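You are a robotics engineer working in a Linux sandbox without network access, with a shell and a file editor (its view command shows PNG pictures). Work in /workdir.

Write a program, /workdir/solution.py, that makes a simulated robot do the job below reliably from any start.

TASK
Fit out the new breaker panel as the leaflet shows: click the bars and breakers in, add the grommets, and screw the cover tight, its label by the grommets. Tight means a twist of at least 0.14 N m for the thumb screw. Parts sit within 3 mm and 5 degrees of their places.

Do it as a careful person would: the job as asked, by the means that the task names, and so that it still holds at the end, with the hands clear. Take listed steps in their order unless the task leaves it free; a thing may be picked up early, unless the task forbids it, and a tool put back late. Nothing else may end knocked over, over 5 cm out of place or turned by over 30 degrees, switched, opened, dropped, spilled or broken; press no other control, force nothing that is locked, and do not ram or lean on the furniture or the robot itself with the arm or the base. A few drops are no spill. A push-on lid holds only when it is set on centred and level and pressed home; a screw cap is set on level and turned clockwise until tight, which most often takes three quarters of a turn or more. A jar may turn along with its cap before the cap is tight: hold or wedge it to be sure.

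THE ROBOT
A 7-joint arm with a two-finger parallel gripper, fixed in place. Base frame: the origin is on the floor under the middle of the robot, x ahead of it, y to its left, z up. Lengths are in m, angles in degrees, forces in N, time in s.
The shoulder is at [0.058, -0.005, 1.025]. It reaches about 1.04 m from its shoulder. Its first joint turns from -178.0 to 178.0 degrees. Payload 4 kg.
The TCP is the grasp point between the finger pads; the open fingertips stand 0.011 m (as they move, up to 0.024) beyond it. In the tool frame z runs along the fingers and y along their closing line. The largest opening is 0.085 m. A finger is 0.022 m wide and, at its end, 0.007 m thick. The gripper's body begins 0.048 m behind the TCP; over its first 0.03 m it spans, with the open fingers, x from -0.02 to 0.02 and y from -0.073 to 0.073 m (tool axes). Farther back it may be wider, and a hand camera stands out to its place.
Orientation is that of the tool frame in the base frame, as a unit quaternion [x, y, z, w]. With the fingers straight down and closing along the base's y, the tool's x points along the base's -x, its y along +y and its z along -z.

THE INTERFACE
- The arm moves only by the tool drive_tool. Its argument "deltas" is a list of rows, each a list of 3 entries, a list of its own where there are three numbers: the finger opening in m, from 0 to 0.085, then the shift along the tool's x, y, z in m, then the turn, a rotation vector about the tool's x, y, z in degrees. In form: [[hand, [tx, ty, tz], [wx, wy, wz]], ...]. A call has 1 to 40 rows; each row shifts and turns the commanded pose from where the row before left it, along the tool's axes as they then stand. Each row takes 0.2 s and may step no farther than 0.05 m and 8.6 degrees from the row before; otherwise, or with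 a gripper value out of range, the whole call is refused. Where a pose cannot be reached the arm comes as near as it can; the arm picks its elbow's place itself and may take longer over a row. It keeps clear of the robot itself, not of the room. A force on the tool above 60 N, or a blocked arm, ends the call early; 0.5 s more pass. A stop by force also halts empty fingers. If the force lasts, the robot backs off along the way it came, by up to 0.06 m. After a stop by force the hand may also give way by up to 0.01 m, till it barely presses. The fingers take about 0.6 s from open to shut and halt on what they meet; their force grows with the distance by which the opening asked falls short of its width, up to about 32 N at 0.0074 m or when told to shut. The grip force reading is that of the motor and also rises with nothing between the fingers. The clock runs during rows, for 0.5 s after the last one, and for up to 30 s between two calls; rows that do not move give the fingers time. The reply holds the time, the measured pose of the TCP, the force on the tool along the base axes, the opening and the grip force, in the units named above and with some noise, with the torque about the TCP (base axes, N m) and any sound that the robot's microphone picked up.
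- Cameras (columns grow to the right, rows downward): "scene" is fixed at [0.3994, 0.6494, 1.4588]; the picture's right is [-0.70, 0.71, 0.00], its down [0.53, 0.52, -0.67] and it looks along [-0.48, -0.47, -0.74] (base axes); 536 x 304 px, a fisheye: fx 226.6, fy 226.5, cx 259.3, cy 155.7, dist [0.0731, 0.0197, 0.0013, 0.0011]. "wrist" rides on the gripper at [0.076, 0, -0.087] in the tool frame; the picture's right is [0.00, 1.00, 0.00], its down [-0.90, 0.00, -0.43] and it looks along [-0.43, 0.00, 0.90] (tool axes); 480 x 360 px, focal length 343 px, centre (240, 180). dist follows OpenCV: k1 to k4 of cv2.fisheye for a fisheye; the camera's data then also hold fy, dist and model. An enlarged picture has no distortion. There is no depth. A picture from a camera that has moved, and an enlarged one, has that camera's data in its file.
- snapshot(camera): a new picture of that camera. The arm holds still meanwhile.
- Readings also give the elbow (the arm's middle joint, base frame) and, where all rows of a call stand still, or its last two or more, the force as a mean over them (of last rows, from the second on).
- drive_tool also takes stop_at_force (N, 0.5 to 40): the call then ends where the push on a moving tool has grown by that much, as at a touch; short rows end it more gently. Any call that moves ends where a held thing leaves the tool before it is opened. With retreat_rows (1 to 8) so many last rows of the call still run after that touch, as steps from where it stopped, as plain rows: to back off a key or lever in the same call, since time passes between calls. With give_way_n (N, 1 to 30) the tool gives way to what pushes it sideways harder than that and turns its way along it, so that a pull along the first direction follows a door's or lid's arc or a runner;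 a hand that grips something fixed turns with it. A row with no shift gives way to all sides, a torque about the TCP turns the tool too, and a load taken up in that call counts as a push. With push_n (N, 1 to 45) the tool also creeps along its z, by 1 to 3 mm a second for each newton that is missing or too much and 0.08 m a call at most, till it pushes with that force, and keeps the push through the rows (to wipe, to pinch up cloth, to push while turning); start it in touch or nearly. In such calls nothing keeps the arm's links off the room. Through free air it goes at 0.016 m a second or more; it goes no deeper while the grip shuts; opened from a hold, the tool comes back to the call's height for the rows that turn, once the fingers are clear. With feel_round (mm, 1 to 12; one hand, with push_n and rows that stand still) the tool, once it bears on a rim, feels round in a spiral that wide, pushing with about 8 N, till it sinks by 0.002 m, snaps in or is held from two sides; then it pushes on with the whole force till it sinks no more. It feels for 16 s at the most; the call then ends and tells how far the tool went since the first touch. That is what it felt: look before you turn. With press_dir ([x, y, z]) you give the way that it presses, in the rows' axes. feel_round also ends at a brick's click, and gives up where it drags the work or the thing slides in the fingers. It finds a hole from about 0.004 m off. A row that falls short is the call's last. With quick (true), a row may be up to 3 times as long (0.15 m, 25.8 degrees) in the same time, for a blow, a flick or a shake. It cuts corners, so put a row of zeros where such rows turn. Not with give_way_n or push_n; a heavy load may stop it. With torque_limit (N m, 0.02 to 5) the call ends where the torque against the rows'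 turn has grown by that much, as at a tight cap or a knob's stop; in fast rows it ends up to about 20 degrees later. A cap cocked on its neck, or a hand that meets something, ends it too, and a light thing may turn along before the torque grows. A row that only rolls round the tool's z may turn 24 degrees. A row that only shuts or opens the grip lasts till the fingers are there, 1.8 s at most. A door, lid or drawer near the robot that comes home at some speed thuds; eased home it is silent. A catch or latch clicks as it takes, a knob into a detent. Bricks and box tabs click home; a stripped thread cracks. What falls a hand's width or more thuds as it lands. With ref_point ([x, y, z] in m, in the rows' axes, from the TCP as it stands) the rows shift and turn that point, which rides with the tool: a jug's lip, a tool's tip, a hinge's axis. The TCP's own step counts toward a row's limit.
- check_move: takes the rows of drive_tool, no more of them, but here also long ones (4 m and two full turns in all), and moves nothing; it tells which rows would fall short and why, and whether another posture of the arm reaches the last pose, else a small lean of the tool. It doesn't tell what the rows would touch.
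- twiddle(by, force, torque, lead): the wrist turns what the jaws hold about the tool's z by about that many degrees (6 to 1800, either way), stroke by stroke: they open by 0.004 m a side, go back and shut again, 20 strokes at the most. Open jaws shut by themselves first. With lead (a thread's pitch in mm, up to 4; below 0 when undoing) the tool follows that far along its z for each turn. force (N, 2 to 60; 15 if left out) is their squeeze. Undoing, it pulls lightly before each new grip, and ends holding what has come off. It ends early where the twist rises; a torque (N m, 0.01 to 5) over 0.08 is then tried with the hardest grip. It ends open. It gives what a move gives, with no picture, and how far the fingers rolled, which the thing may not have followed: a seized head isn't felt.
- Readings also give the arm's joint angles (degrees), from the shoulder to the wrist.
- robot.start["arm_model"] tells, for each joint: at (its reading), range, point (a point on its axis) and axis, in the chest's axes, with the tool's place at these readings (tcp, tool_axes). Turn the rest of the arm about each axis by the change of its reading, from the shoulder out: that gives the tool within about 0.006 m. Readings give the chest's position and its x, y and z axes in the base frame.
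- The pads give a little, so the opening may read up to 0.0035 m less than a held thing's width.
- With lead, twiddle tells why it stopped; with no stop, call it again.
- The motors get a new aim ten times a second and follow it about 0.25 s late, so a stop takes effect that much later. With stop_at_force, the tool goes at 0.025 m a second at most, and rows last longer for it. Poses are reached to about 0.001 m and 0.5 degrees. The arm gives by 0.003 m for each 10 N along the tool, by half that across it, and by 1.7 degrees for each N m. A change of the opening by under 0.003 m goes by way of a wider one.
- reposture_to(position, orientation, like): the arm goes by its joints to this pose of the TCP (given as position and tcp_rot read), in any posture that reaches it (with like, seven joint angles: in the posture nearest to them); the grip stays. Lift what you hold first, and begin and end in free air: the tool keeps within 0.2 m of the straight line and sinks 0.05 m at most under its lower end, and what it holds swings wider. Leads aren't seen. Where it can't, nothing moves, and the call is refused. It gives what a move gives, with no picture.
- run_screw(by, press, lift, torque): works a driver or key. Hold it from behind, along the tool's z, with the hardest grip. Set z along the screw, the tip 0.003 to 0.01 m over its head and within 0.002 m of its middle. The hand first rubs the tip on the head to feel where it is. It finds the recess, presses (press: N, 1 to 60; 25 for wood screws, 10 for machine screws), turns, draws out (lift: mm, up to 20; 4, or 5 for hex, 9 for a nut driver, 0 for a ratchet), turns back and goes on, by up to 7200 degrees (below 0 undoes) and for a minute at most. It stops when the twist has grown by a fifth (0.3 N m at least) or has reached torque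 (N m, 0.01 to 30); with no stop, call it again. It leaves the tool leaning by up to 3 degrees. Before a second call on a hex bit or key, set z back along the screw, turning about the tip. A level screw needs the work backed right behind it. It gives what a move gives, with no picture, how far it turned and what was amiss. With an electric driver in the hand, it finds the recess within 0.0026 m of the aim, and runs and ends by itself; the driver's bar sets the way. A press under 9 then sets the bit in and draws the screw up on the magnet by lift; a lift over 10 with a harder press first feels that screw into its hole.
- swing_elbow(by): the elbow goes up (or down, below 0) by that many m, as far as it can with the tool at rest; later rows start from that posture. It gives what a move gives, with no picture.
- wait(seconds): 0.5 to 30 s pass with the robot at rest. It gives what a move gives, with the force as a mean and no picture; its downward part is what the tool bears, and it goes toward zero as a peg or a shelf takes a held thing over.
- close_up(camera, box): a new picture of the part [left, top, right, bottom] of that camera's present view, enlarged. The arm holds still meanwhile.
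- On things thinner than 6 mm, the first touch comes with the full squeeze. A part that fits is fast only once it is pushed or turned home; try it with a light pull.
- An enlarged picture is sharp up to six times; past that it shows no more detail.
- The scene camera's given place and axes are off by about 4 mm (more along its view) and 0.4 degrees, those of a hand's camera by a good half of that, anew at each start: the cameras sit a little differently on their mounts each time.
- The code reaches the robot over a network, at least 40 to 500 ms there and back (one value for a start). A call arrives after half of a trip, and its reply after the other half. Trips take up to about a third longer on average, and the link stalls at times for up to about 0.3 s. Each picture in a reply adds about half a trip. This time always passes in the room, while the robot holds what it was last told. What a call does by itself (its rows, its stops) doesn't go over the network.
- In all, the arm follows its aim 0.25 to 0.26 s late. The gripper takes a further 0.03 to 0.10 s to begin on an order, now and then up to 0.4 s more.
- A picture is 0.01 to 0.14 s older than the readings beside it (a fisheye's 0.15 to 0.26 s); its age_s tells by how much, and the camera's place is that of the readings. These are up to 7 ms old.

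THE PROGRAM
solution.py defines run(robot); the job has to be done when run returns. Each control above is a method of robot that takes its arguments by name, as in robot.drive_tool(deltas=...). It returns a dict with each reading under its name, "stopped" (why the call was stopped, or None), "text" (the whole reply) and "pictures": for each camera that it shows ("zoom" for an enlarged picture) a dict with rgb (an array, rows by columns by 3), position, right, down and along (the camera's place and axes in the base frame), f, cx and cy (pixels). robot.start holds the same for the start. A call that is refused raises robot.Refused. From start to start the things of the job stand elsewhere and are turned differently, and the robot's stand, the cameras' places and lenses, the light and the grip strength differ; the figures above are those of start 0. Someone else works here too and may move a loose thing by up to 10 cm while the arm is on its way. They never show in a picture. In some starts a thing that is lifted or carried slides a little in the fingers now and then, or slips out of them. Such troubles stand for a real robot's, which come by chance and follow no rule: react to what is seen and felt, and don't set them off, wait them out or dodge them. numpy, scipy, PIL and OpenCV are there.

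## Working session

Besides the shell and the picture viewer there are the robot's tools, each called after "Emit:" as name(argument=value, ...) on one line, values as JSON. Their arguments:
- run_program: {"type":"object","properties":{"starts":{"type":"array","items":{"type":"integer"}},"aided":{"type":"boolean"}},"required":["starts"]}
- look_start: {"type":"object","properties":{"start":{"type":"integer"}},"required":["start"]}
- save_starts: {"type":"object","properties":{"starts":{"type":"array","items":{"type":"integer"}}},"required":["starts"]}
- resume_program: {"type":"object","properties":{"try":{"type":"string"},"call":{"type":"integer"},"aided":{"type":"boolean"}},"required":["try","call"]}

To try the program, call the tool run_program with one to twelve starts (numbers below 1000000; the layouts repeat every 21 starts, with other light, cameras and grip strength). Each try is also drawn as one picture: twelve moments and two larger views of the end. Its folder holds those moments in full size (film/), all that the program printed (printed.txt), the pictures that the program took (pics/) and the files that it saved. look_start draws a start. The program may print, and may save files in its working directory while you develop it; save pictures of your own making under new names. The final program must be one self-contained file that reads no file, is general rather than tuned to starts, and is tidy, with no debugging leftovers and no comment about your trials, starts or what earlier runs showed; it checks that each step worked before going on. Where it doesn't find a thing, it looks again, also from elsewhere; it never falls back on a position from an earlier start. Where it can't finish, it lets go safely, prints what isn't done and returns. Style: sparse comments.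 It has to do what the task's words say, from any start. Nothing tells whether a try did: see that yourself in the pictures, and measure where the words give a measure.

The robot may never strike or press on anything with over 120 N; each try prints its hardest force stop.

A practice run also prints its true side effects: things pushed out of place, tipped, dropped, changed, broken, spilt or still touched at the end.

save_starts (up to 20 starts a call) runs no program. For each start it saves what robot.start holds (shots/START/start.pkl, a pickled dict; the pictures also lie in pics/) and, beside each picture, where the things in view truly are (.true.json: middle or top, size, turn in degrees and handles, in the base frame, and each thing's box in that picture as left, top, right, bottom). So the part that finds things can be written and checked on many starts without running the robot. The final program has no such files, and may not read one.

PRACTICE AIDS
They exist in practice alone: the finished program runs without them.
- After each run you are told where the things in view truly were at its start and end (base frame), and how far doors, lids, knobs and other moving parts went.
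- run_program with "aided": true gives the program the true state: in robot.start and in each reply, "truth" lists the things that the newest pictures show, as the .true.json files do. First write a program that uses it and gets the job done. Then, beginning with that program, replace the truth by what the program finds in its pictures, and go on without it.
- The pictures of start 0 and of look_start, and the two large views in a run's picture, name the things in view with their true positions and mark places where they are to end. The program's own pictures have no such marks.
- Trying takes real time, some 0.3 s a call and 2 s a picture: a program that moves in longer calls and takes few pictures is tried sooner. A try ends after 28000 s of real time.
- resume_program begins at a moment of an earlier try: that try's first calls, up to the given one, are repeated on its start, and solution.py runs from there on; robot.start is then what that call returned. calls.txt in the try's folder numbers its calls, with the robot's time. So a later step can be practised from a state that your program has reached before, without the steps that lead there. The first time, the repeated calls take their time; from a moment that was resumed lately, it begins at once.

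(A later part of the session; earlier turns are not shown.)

View /workdir/my/m.png

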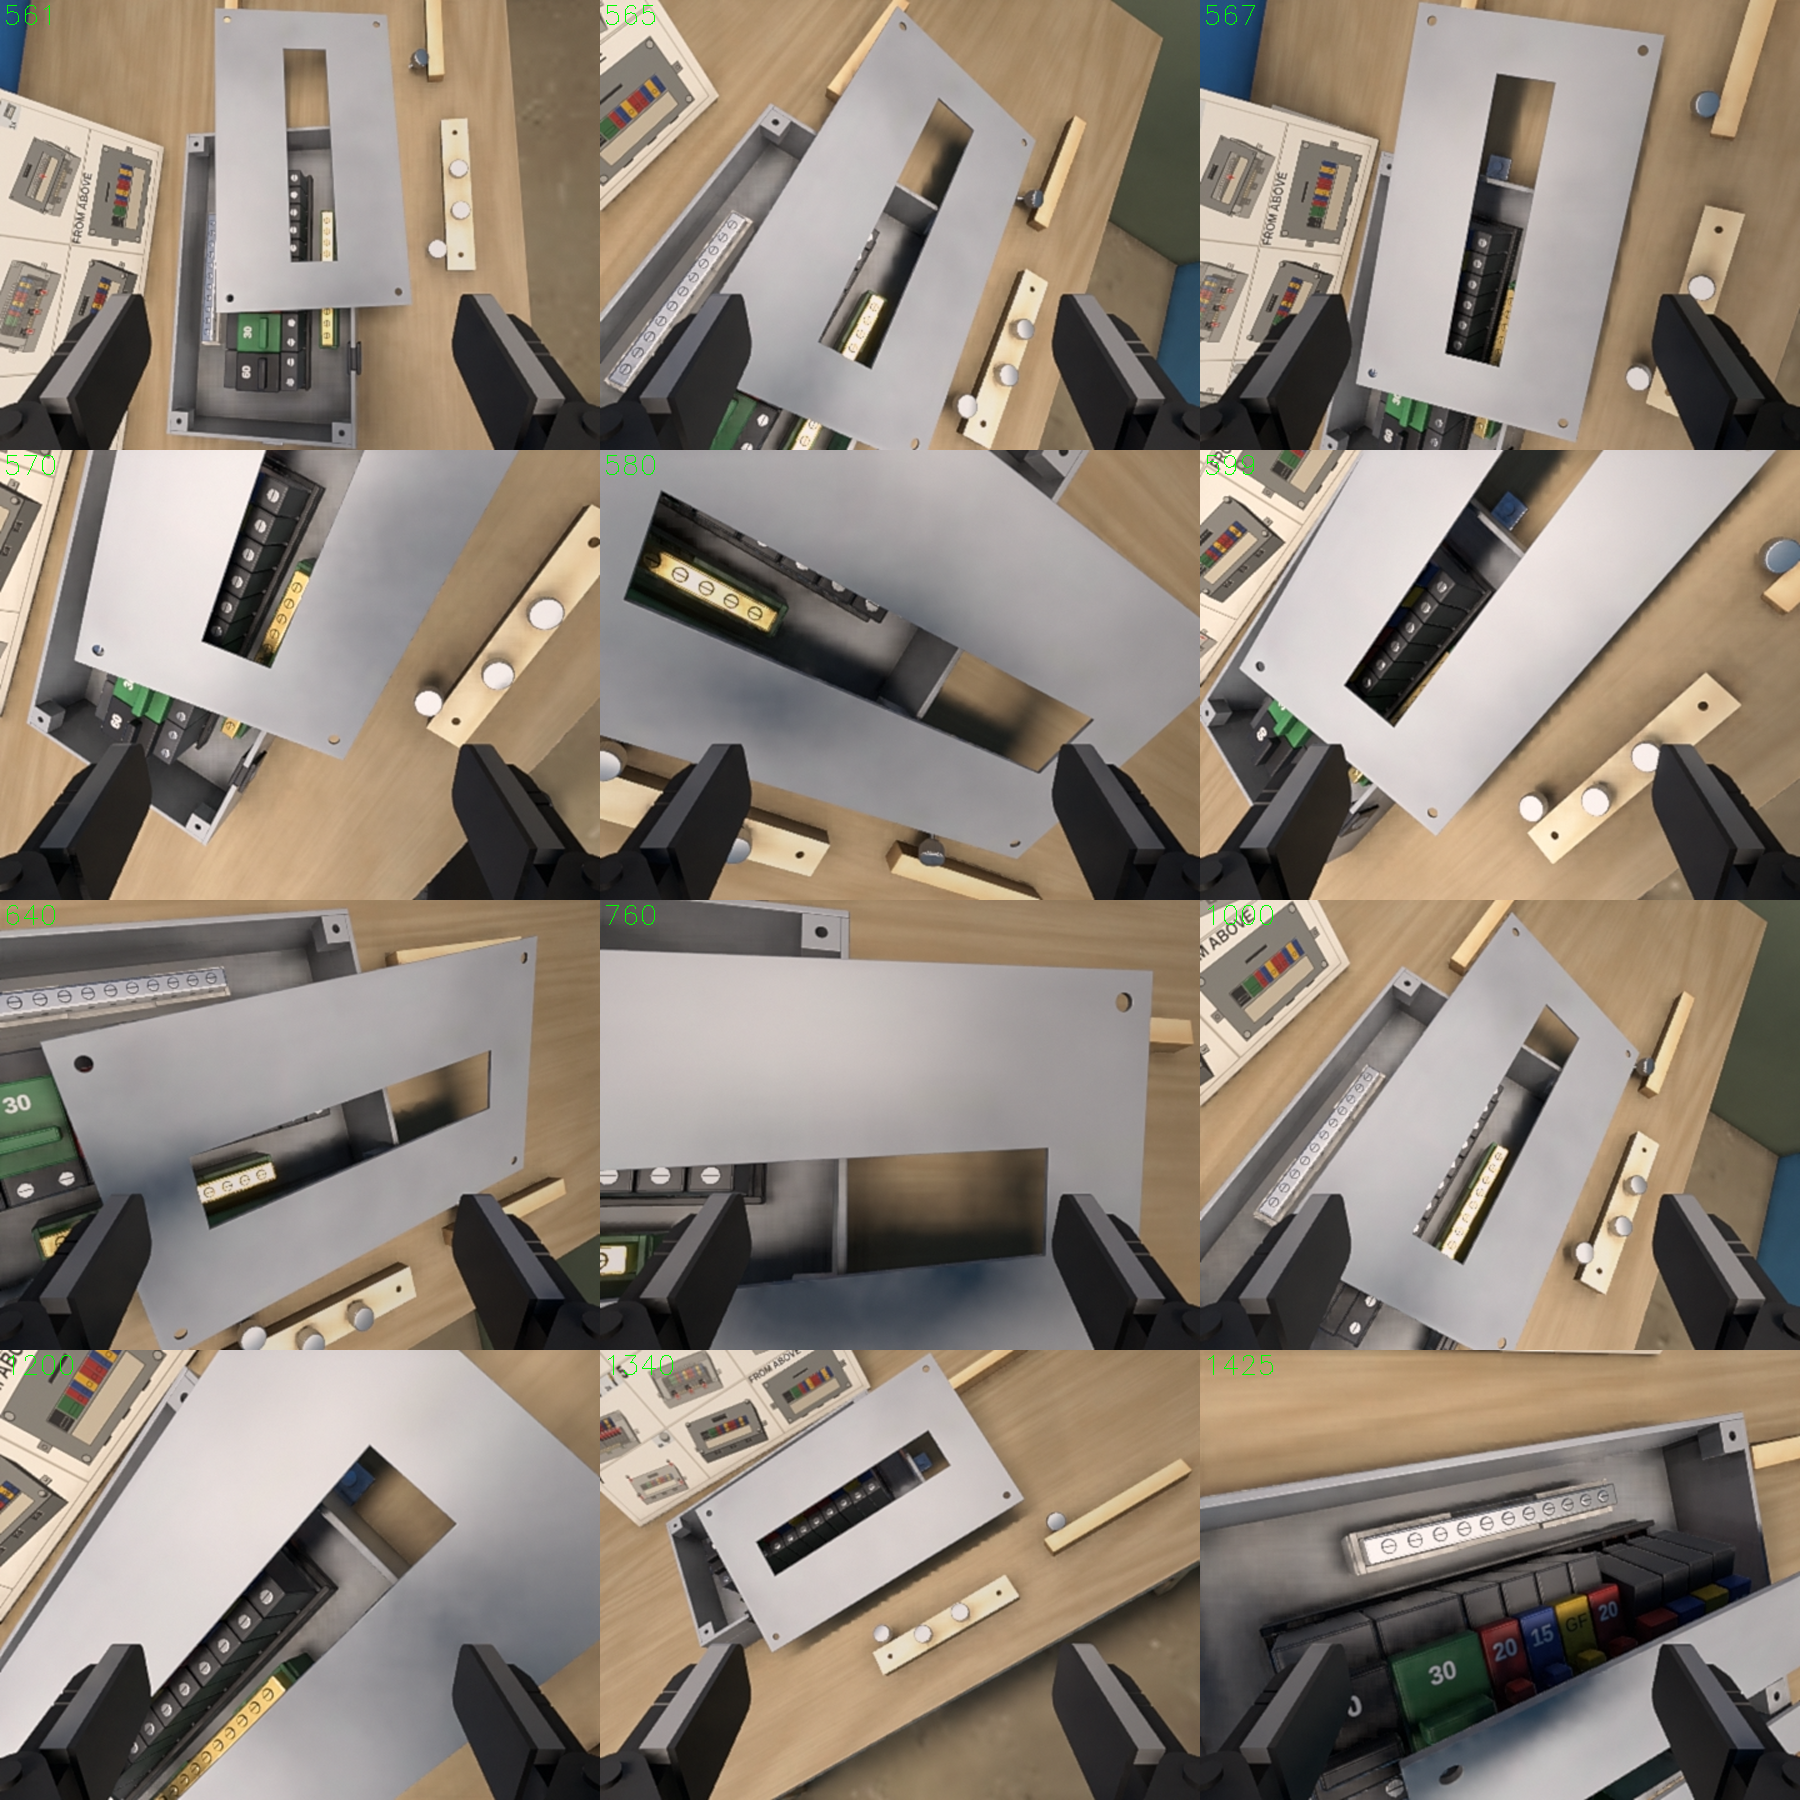

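```bash
cd /workdir && cat src/f_grips.py
```

```text
# ---------------------------------------------------------------- grips

ROOM = 0.003


class Grips:
    """The ways to hold a shape: poses of the tool in the shape's frame, with their widths and costs.
    A pinch is a closing axis, the block between the pads, the pads' offsets, the area that suffices and a penalty."""

    def __init__(self, shape, pinches, step=15):
        parts = [self.sample(shape, step, *pinch) for pinch in pinches]
        self.poses = Pose.join([part[0] for part in parts])
        self.width, self.cost, self.central = [np.concatenate([part[i] for part in parts]) for i in (1, 2, 3)]
        self.lever = np.linalg.norm((self.poses.backed(-fingertip(self.width)[:, None]).p - shape.middle)[:, :2], axis=1)

    @staticmethod
    def sample(shape, step, axis, block, offsets, enough, penalty):
        low, high = np.sort(np.reshape(block, (3, 2))).T * MM
        width, centre = (high - low)[axis], (low + high) / 2
        ticks = [[a + 1e-4] if i == axis else np.arange(a + MM / 2, b, MM) for i, (a, b) in enumerate(zip(low, high))]
        face = np.array(list(itertools.product(*ticks)))
        face = face[shape.solids.distances(face).min(1) < 0.0004] - centre
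        z = -EYE[2 if axis < 2 else 0]
        depths, lines, poses, costs = np.arange(38, 1.9, -0.5) * MM, [], [], []
        for angle, side, offset in itertools.product(np.arange(0, 360, step), (1, -1), np.array(offsets) * MM):
            R = about(axis, angle) @ np.c_[np.cross(side * EYE[axis], z), side * EYE[axis], z]
            x, _, along = (face @ R).T
            under = np.abs(x - offset) < 0.011
            if under.any() and (shape.rests[:, 2] @ shape.same @ R[:, 2]).min() < -0.3:
                tips = along[under].min() + depths
                covered = along[under] < tips[:, None]
                area = covered.sum(1)
                spots = covered @ face[under] / np.maximum(area, 1)[:, None]
                aside = np.abs(spots @ R[:, 0]) / 0.04
                keep = (area > 0.3 * enough) & (area < 1.6 * enough) & (aside < 1.5) & (tips < along[under].max() + 0.006)
                poses.append(Pose(centre + np.outer(tips - fingertip(width), R[:, 2]) + offset * R[:, 0],
                                  np.tile(R, (len(tips), 1, 1)))[keep])
                costs.append(penalty + (2.5 * np.maximum(1 - area / enough, 0) ** 2 + aside)[keep])
                lines += [(len(poses), offset == 0)] * keep.sum()
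        poses, costs, (lines, central) = Pose.join(poses), np.concatenate(costs), np.array(lines).T
        keep = gaps(hand_shape(width + 0.002), poses, shape.solids, 0.002).min(1) > 0.0004
        keep &= gaps(hand_shape(width + 0.002)[4:], poses, shape.solids, 0.003).min(1) > 0.002
        keep = np.concatenate([np.nonzero(keep & (lines == line))[0][::4] for line in np.unique(lines)])
        return poses[keep], np.full(len(keep), width), costs[keep], central[keep] > 0


@functools.cache
def grips_of(shape):
    if shape is COVER:
        return Grips(shape, [(1, HANDLE, (-16, -8, 0, 8, 16), 380, 0)], 7.5)
    if shape is SCREW:
        head, thread = (-2, 2, -9.5, 9.5, 18.5, 28), (-1, 1, -2.4, 2.4, 0, 13)
        return Grips(shape, [(1, head, (-5, 0, 5), 37, 0), (1, thread, (-5, 0, 5), 18, 1.8)])
    if shape is GROMMET:
        block = (-15, 15, -6.5, 6.5, 0, 24)
        return Grips(shape, [(1, block, (-5, 0, 5), 300, 0), (0, block, (0,), 110, 0.3), (2, block, (0,), 170, 0.3)])
    if shape in (GROUND_BAR, NEUTRAL_BAR):
        offsets = (-54, -36, -20, -8, 0, 8, 20, 36, 54)
        return Grips(shape, [(axis, (-70, 70, -6, 6, 0, 14), offsets, 220, 0) for axis in (1, 2)], 7.5)
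    w = shape.solids.half[0, 0] / MM
    return Grips(shape, [(1, (-w, w, -22, 22, 49.5, 60), (-8, -6, -4, 0, 4, 6, 8), 150, 0),
                         (1, (-w, w, -38, 38, 0, 49.5), (-12, -6, 0, 6, 12), 300, 0.6),
                         (0, (-w, w, -38, 38, 0, 60), (-28, -14, 0, 14, 28), 400, 0.2),
                         (2, (-w, w, -3, 22, 0, 60), (-4, 0, 4), 250, 1)])


@functools.cache
def cover_edges():
    """Pinches that can drag the cover but not bear it: the handle's ends, and the plate between window and rim."""
    ends = [(0, block, (-8, 0, 8), 45, 1) for block in mirrored(115, 160, -20, 20, 0, 3, y=(1,))]
    sides = [(1, block, (0,), 45, 1) for x in (0, 85, -85) for block in mirrored(x - 20, x + 20, 23, 95, 0, 3, x=(1,))]
    return Grips(COVER, [(0, HANDLE, (-4, 0, 4), 120, 0)] + ends + sides, 7.5)


def unlike_grips(found):
    """The cheapest few grips that differ from each other; a grip is a cost, a tool pose, a width and a slop."""
    chosen = []
    for grip in sorted((grip for grip in found if np.isfinite(grip[0])), key=lambda grip: grip[0]):
        if len(chosen) < 5 and all(angle_of(grip[1].R @ other[1].R.T) > 25 or grip[2] != other[2] for other in chosen):
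            chosen.append(grip)
    return chosen


class Move:
    """One pick and put: the tool's pose in the thing's frame, and where the thing goes.
    The fingers come down with slop on each side. With a push, the thing is not lifted: the tool shifts by that and yaws."""

    def __init__(self, hold, width, target, final=False, slop=ROOM, push=None, yaw=0):
        self.hold, self.width, self.target, self.final = hold, width, target, final
        self.slop, self.rough, self.push, self.yaw = slop, slop != ROOM, push, yaw

    def slid(self, tool):
        return Pose(tool.p + self.push, about(2, self.yaw) @ tool.R)


class Planner(Scout):
    STAGE_COST, GOOD_GRIP = 3, 4

    def __init__(self, robot):
        super().__init__(robot)
        self.misses = []

    def room(self, tools, width, world, opened=ROOM):
        """The least gap of the hand, shut and open at the poses and open on its way there."""
        wide, least = hand_shape(min(width + 2 * opened, 0.085)), np.full(len(tools), 0.008)
        for body, back in ((hand_shape(width + 0.001)[:4], 0), (wide, 0), (wide, 0.022), (wide, 0.045)):
            live = np.nonzero(least > 0.0008)[0]
            gap = gaps(body, tools[live].backed(back), world, 0.011)
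            gap[:, 4:] -= 0.003
            least[live] = np.minimum(least[live], gap.min(1))
        return least

    def awkwardness(self, tools, widths, world, lift, opened=ROOM):
        """The cost of having the hand at each pose; infinite where it can't be. Poses that have failed cost more."""
        strain = np.maximum(self.arm.strain(tools), self.arm.strain(tools.raised(lift)))
        room = np.zeros(len(tools))
        for width in np.unique(widths):
            live = (strain < 0.97) & (widths == width)
            room[live] = self.room(tools[live], width, world, opened)
        costs = 1.5 * strain ** 2 + 2 * (1 + tools.R[:, 2, 2]) + (np.maximum(0.005 - room, 0) / 0.0035) ** 2
        for miss in self.misses:
            alike = np.abs(np.sum(tools.R * miss.R, 1)).min(1) > 0.93
            costs += 1.5 * alike * (np.linalg.norm(tools.p - miss.p, axis=1) < 0.015)
        return np.where(room > 0.0008, costs, np.inf)

    def options(self, shape, poses, world, lean=70, lift=0.05, among=True):
        """The cost of every grip at each pose and symmetry."""
        grips = grips_of(shape)
        frames = poses.R[:, None] @ shape.same
        down, askew = [frames[..., 2, :] @ grips.poses.R[..., i].T for i in (2, 1)]
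        n, i, g = index = np.nonzero((-down > np.cos(np.radians(lean))) & (np.abs(askew) < 0.8) & among)
        tools = shape.turned(poses[n], shape.same[i]) * grips.poses[g]
        costs = np.full(down.shape, np.inf)
        costs[index] = grips.cost[g] + 4 * askew[index] ** 2 + self.awkwardness(tools, grips.width[g], world, lift)
        return costs

    def free_spots(self, thing, world):
        """Handy places of the bench: two with room for the thing all round, and a tighter one."""
        spots = np.array([self.on_panel(x, y, 12) for x in range(-600, 601, 25) for y in range(-200, 351, 25)])
        lying = world[world.corners()[..., 2].max(1) > self.table + 0.002]
        room = np.minimum(lying.distances(spots).min(1), self.from_edge(spots) - 0.03)
        cost = 2 * np.linalg.norm(spots - thing.middle, axis=1)
        cost += 6 * np.maximum(np.abs(np.linalg.norm((spots - self.arm.shoulder)[:, :2], axis=1) - 0.53) - 0.04, 0)
        for need, weight in (thing.shape.radius, 25), (thing.shape.radius, 25), (0.02, 10):
            best = spots[np.argmin(cost + weight * np.maximum(0.07 + need - room, 0) + 100 * (room < need + 0.01))]
            cost += 10 * (np.linalg.norm(spots - best, axis=1) < 0.12)
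            yield best

    def stages(self, thing, world):
        """Poses in which the thing could be set down for a new grip."""
        shape, turns = thing.shape, np.zeros((0, 3, 3))
        for rest, yaw in itertools.product(shape.rests[shape is SCREW:], range(0, 360, 30)):
            if not (shape.apart(turns, about(2, yaw) @ rest) < 10).any():
                turns = np.concatenate([turns, [about(2, yaw) @ rest]])
        poses = Pose.stack([shape.resting(*spot[:2], self.table, R) for spot in self.free_spots(thing, world) for R in turns])
        return poses[gaps(shape.solids, poses.raised(0.005 + 0.008 * (shape is COVER)), world).min(1) > 0.004]

    def load(self, shape, hold, width):
        return Solids.join([hand_shape(width + 0.001), shape.solids.at(hold.inverse())])

    def choose(self, thing, here, targets, costs, hover, world):
        """The cheapest move for which there is a way; only the first target is the final one."""
        shape, grips, arm = thing.shape, grips_of(thing.shape), self.arm
        total = here.min(0) + costs.min(1) + np.linalg.norm(targets.p - thing.pose.p, axis=1)[:, None]
        best = np.argsort(total, axis=None)[:400]
        n, g = np.unravel_index(best[np.isfinite(total.ravel()[best])], total.shape)
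        holds = shape.turned(Pose(), shape.same) * grips.poses[g[:, None]]
        picks, puts = thing.pose * holds, targets[n[:, None]] * holds
        rolls = np.abs(arm.posture(picks)[0][:, :, None, 6] - arm.posture(puts)[0][:, None, :, 6])
        total = here.T[g][:, :, None] + costs[n, :, g][:, None] + rolls / 200
        total += np.linalg.norm(targets.p[n] - thing.pose.p, axis=1)[:, None, None]
        for _ in range(8):
            if not np.isfinite(total).any():
                break
            k, i, j = np.unravel_index(total.argmin(), total.shape)
            move = Move(holds[k, i], grips.width[g[k]], puts[k, j] * holds[k, i].inverse(), n[k] == 0)
            end = puts[k, j].moved(hover if move.final else UP * 0.012)
            if self.way(end, self.load(shape, move.hold, move.width), world, 0.008, picks[k, i], laden=True):
                log('move', shape.name, 'final' if move.final else self.panel.inverse().of(move.target.p) / MM, 'cost', total.min(), 'w', move.width, 'hold', move.hold.p / MM, move.hold.R[:, 2], 'lean', between(picks[k, i].R[:, 2], -UP), between(puts[k, j].R[:, 2], -UP))
                return move
            log('  no way', total.min(), move.width, move.hold.p / MM, arm.posture(picks[k, i])[0], arm.posture(end)[0], arm.strain(picks[k, i]), arm.strain(end))
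            alike = (angle_of(picks.R @ picks.R[k, i].T) < 20)[:, :, None] & (angle_of(puts.R @ puts.R[k, j].T) < 20)[:, None]
            total[alike & (n == n[k])[:, None, None]] = np.inf
        return None

    def plan(self, thing, seat, limit):
        """The next move toward the seat: straight there, or to a place where a better grip can be had.
        None if the thing, as it lies, has no grip that costs less than the limit."""
        shape, world = thing.shape, self.solids(thing)
        here, hover = self.options(shape, Pose.stack([thing.pose]), world)[0], self.panel.R @ seat.hover
        if not here.min() < limit:
            return None
        for tilt in seat.tilts:
            goal = self.panel * Pose(seat.spot, about(0, tilt))
            there = self.options(shape, Pose.stack([goal]), world, 47, 0.085 if seat.aside else 0.045,
                                 grips_of(shape).lever < (0.027 if seat.clicks else np.inf))
            if there.min() < self.GOOD_GRIP:
                break
        if (here.min(0) + there[0].min(0)).min() < there.min() + 1.5 * self.STAGE_COST:
            move = self.choose(thing, here, Pose.stack([goal]), there, hover, world)
            if move:
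                return move
        stages = self.stages(thing, world)
        if not len(stages):
            return None
        among = grips_of(shape).central & (grips_of(shape).cost < 1.2)
        for ends in here, there[0]:
            among[np.argsort(ends.min(0))[:120]] = True
        picks = puts = self.options(shape, stages, world, 62, 0.03, among)
        if shape in (COVER, SCREW):
            stages = stages.raised(0.007)
            puts = self.options(shape, stages, world, 62, 0.03, among)
        holding = there[0].min(0)
        for _ in range(3):
            onward = (picks.min(1) + holding).min(1) + self.STAGE_COST
            holding = np.minimum(holding, (puts.min(1) + onward[:, None]).min(0))
        return self.choose(thing, here, Pose.join([Pose.stack([goal]), stages]),
                           np.concatenate([there, puts + onward[:, None, None]]), hover, world)

    def rough_grips(self, thing, world, count=3000):
        """Pinches that come at the thing askew: good grips are jolted at random, and the least flawed are jolted anew."""
        shape, grips, random, found = thing.shape, grips_of(thing.shape), self.random, []
        own, frames = shape.solids.at(thing.pose), thing.pose.R[2] @ shape.same
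        seeds = np.argwhere((frames @ grips.poses.R[..., 2].T < -0.5) & (np.abs(frames @ grips.poses.R[..., 1].T) < 0.7))
        for width, slop in itertools.product(np.unique(grips.width[seeds[:, 1]]), (0.004, 0.009)):
            wide, tips = hand_shape(min(width + 2 * slop, 0.085)), Pose(UP * (fingertip(width) - 0.003))
            i, g = random.choice(seeds[grips.width[seeds[:, 1]] == width], count).T
            tools = first = shape.turned(thing.pose, shape.same[i]) * grips.poses[g]
            best = np.arange(count)
            for size in (1, 0.5, 0.3, 0.2, 0.1):
                k, jolts = random.choice(best, count), size * random.normal(size=(count, 6)) * (random.random((count, 6)) < 0.55)
                tools = tools[k] * tips * Pose(jolts[:, :3] * [0.008, 0.002, 0.004], turn(jolts[:, 3:] * 22)) * tips.inverse()
                first, g = first[k], g[k]
                bite = -gaps(hand_shape(width - 0.008)[:4], tools, own, 0.01).reshape(-1, 2, 2).min(1).max(1)
                play = gaps(wide, Pose.join([tools, tools.backed(0.01)]), own, 0.002).reshape(2, count, -1).min((0, 2))
                flaws = np.maximum([0.003 - bite, 0.0015 - gaps(wide, tools, world, 0.002).min(1), 0.0015 - play,
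                                    0.01 * (self.arm.strain(tools) - 0.9)], 0)
                costs = grips.cost[g] + angle_of(transposed(first.R) @ tools.R) / 20 + 50 * slop + flaws.sum(0) / MM
                best = np.argsort(flaws.sum(0) / MM + 0.1 * costs + 0.3 * random.random(count))[:count // 12]
            k = np.nonzero((bite > 0.0015) & (flaws[1:3].max(0) < 0.0005))[0]
            costs = costs[k] + self.awkwardness(tools[k], np.full(len(k), width), world, 0.05, slop)
            found += [(costs[j], tools[k[j]], width, slop) for j in np.argsort(costs)[:200]]
        return unlike_grips(found)

    def edge_grips(self, thing, world):
        grips = cover_edges()
        tools = thing.pose * grips.poses
        costs = grips.cost + self.awkwardness(tools, grips.width, world, 0.01, 0.004)
        return unlike_grips((costs[i], tools[i], grips.width[i], 0.004) for i in np.argsort(costs)[:300])

    def havens(self, thing, world):
        """Poses just over free places, in which the thing faces the arm as it does now."""
        for spot in self.free_spots(thing, world):
            pan = turn(swing(*[(p - self.arm.shoulder) * [1, 1, 0] for p in (thing.middle, spot)]))
            pose = thing.shape.resting(*spot[:2], self.table + 0.01, pan @ thing.pose.R)
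            if gaps(thing.shape.solids, Pose.stack([pose]), world).min() > 0.008:
                yield pose

    def plan_snatch(self, thing):
        """A move by a rough grip that lifts a small thing out of a corner."""
        world = self.solids(thing)
        for (_, tool, width, slop), target in itertools.product(self.rough_grips(thing, world), self.havens(thing, world)):
            hold = thing.pose.inverse() * tool
            if self.way(target.raised(0.012) * hold, self.load(thing.shape, hold, width), world, 0.008, tool, laden=True):
                log('snatch', thing.shape.name, self.panel.inverse().of(target.p) / MM, width, slop, (self.panel.inverse() * tool).R[:, 2], (self.panel.inverse() * tool).R[:, 1])
                return Move(hold, width, target, slop=slop)
        return None

    def touches(self, thing, world, count=80000):
        """Unlike ways to set the shut fingers beside the thing: cost, tool, and the point and normal of the side."""
        shape, random, hand, own = thing.shape, self.random, hand_shape(0), thing.shape.solids.at(thing.pose)
        solid = shape.solids.distances(shape.skin[:, :3]).min(1) < 1e-4
        sides = random.choice(shape.skin[solid & (np.abs(shape.skin[:, 3:6] @ thing.pose.R[2]) < 0.7)], count)
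        points, normals = thing.pose.of(sides[:, :3]), unit(sides[:, 3:6] @ thing.pose.R.T * [1, 1, 0])
        R = turn(random.normal(size=(count, 3)) * [25, 25, 0]) @ about(2, 45 * random.integers(8, size=count)) @ self.panel.R @ DOWN
        tips = hand[:2].hull() @ transposed(R)
        heights = points[:, 2] - random.uniform(0, 0.01, count)
        tools = Pose(np.c_[(points + 0.022 * normals - tips.mean(1))[:, :2], heights - tips[..., 2].min(1)], R)
        k = np.nonzero((heights > self.table + 0.002) & (self.arm.strain(tools) < 0.97))[0]
        tools.p[k] -= normals[k] * (gaps(hand[:4], tools[k], own).min(1, keepdims=True) - 0.0025)
        k = k[gaps(hand[:6], tools[k], world, 0.002).min(1) > MM]
        k = k[np.minimum(gaps(hand, tools[k], own, 0.003), gaps(hand, tools[k].backed(0.012), own, 0.003)).min(1) > 0.002]
        bite = -gaps(hand[:4], tools[k].moved(-normals[k] * 0.012), own, MM).min(1)
        costs = self.awkwardness(tools[k], np.zeros(len(k)), world, 0.03, 0) + (np.maximum(0.006 - bite, 0) / 0.002) ** 2
        costs += (heights[k] - own.corners()[..., 2].min()) / 0.02
        chosen = []
        for i in np.argsort(costs)[:np.sum(costs < 8)]:
            near = np.linalg.norm(points[k[chosen]] - points[k[i]], axis=1) < 0.25 * shape.radius
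            if not (near & (normals[k[chosen]] @ normals[k[i]] > 0.8)).any():
                chosen.append(i)
        return zip(costs[chosen], tools[k[chosen]], points[k[chosen]], normals[k[chosen]])

    def slides(self, thing, world):
        """Drags by a grip and pushes with shut fingers: cost, move, and the poses that the thing goes through."""
        shape, steps, back = thing.shape, np.linspace(0, 1, 7), thing.pose.inverse()

        def path(pivot, push, yaw):
            return Pose(pivot + np.outer(steps, push), about(2, steps * yaw)) * Pose(-pivot) * thing.pose

        grips, lengths, yaws = self.rough_grips(thing, world), (0.03, 0.06), (0,)
        if shape is COVER:
            grips, lengths, yaws = self.edge_grips(thing, world), (0.03, 0.07, 0.12), (0, 20, -20, 40, -40)
        for (cost, tool, width, slop), heading, yaw in itertools.product(grips, range(0, 360, 45), yaws):
            for push in np.outer(lengths, about(2, heading + self.panel.yaw)[:, 0]):
                way = path(tool.p, push, yaw)
                yield 0.3 * cost + abs(yaw) / 100, Move(back * tool, width, way[-1], slop=slop, push=push, yaw=yaw), way
        inertia = 0.8 * np.sum((thing.pose.of(shape.skin[:, :3]) - thing.middle)[:, :2] ** 2, 1).mean()
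        for cost, tool, point, normal in self.touches(thing, world):
            for push in np.outer((0.022, 0.038, 0.058, 0.083), -normal):
                lever = point - thing.middle
                yaw = np.degrees(np.cross(lever, push)[2] / (inertia + lever[:2] @ lever[:2]))
                way = path(point, push, yaw)
                if abs(yaw) < 40:
                    yield 1 + 0.5 * cost + abs(yaw) / 50, Move(back * tool, 0, way[-1], slop=0, push=push), way

    def remoteness(self, shape, poses):
        """How far the arm has to stretch for the handiest grip at each pose."""
        grips = grips_of(shape)
        tools = poses[:, None] * grips.poses[grips.central]
        return (self.arm.posture(tools)[1] + (tools.R[..., 2, 2] > -0.45)).min(1)

    def plan_slide(self, thing, limit):
        """A slide that takes the thing to where it has a grip within the limit; with no limit, nearer to the arm will do."""
        shape, world, box = thing.shape, self.solids(thing), PANEL.solids.at(self.panel)
        others = Solids.join([other.shape.solids.at(other.pose) for other in self.known(thing)])
        moves, costs = [], []
        for cost, move, way in self.slides(thing, world):
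            far, tool = np.linalg.norm(move.push), thing.pose * move.hold
            if self.arm.strain(move.slid(tool)) > 1 or self.from_edge(move.target.of(shape.middle)) < 0.04 + shape.radius / 4:
                continue
            jam, sweep = [max(-gaps(shape.solids, way.raised(0.003), solids, MM).min(), 0) for solids in (box, others)]
            hand = hand_shape(min(move.width + 2 * move.slop, 0.085))
            if jam < 0.002 + 0.3 * far * (move.width == 0) \
                    and self.passable(self.arm.route([move.slid(tool)], tool, 0.005, 3), hand, world, 0.0008):
                moves.append(move)
                costs.append(cost + 8 * far + 100 * jam + 400 * sweep)
        if not moves:
            return None
        targets = Pose.stack([move.target for move in moves])
        onward = self.options(shape, targets, world, among=grips_of(shape).cost < 1.2).min((1, 2))
        gain = self.remoteness(shape, Pose.stack([thing.pose])) - self.remoteness(shape, targets)
        onward = np.minimum(onward, np.where(gain > 0.01, 14 - 50 * np.minimum(gain, 0.15), np.inf))
        best = np.argmin(costs + np.where(onward < limit, onward, np.inf))
        log('slide', shape.name, len(moves), moves[best].width, moves[best].slop, np.sort(costs + onward)[:5], onward[best], 'from', self.panel.inverse().of((thing.pose * moves[best].hold).backed(-0.024).p) / MM, moves[best].push @ self.panel.R / MM, (self.panel.inverse() * thing.pose * moves[best].hold).R[:, 2], 'to', self.panel.inverse().of(targets[best].of(shape.middle)) / MM, (targets[best] * thing.pose.inverse()).yaw)
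        return moves[best] if onward[best] < limit else None

    def next_move(self, loose, seat):
        """One of the loose things and its next move: by a good grip, by a slide toward one, or as best it can be had."""
        for limit in (self.GOOD_GRIP, np.inf):
            for thing in loose:
                move = self.plan(thing, seat, limit)
                if move:
                    return thing, move
            for thing in loose:
                snatch = limit > self.GOOD_GRIP and thing.shape is not COVER
                move = snatch and self.plan_snatch(thing) or self.plan_slide(thing, limit)
                if move:
                    return thing, move
        raise Failure(f'there is no grip for the {seat.shape.name}')
```

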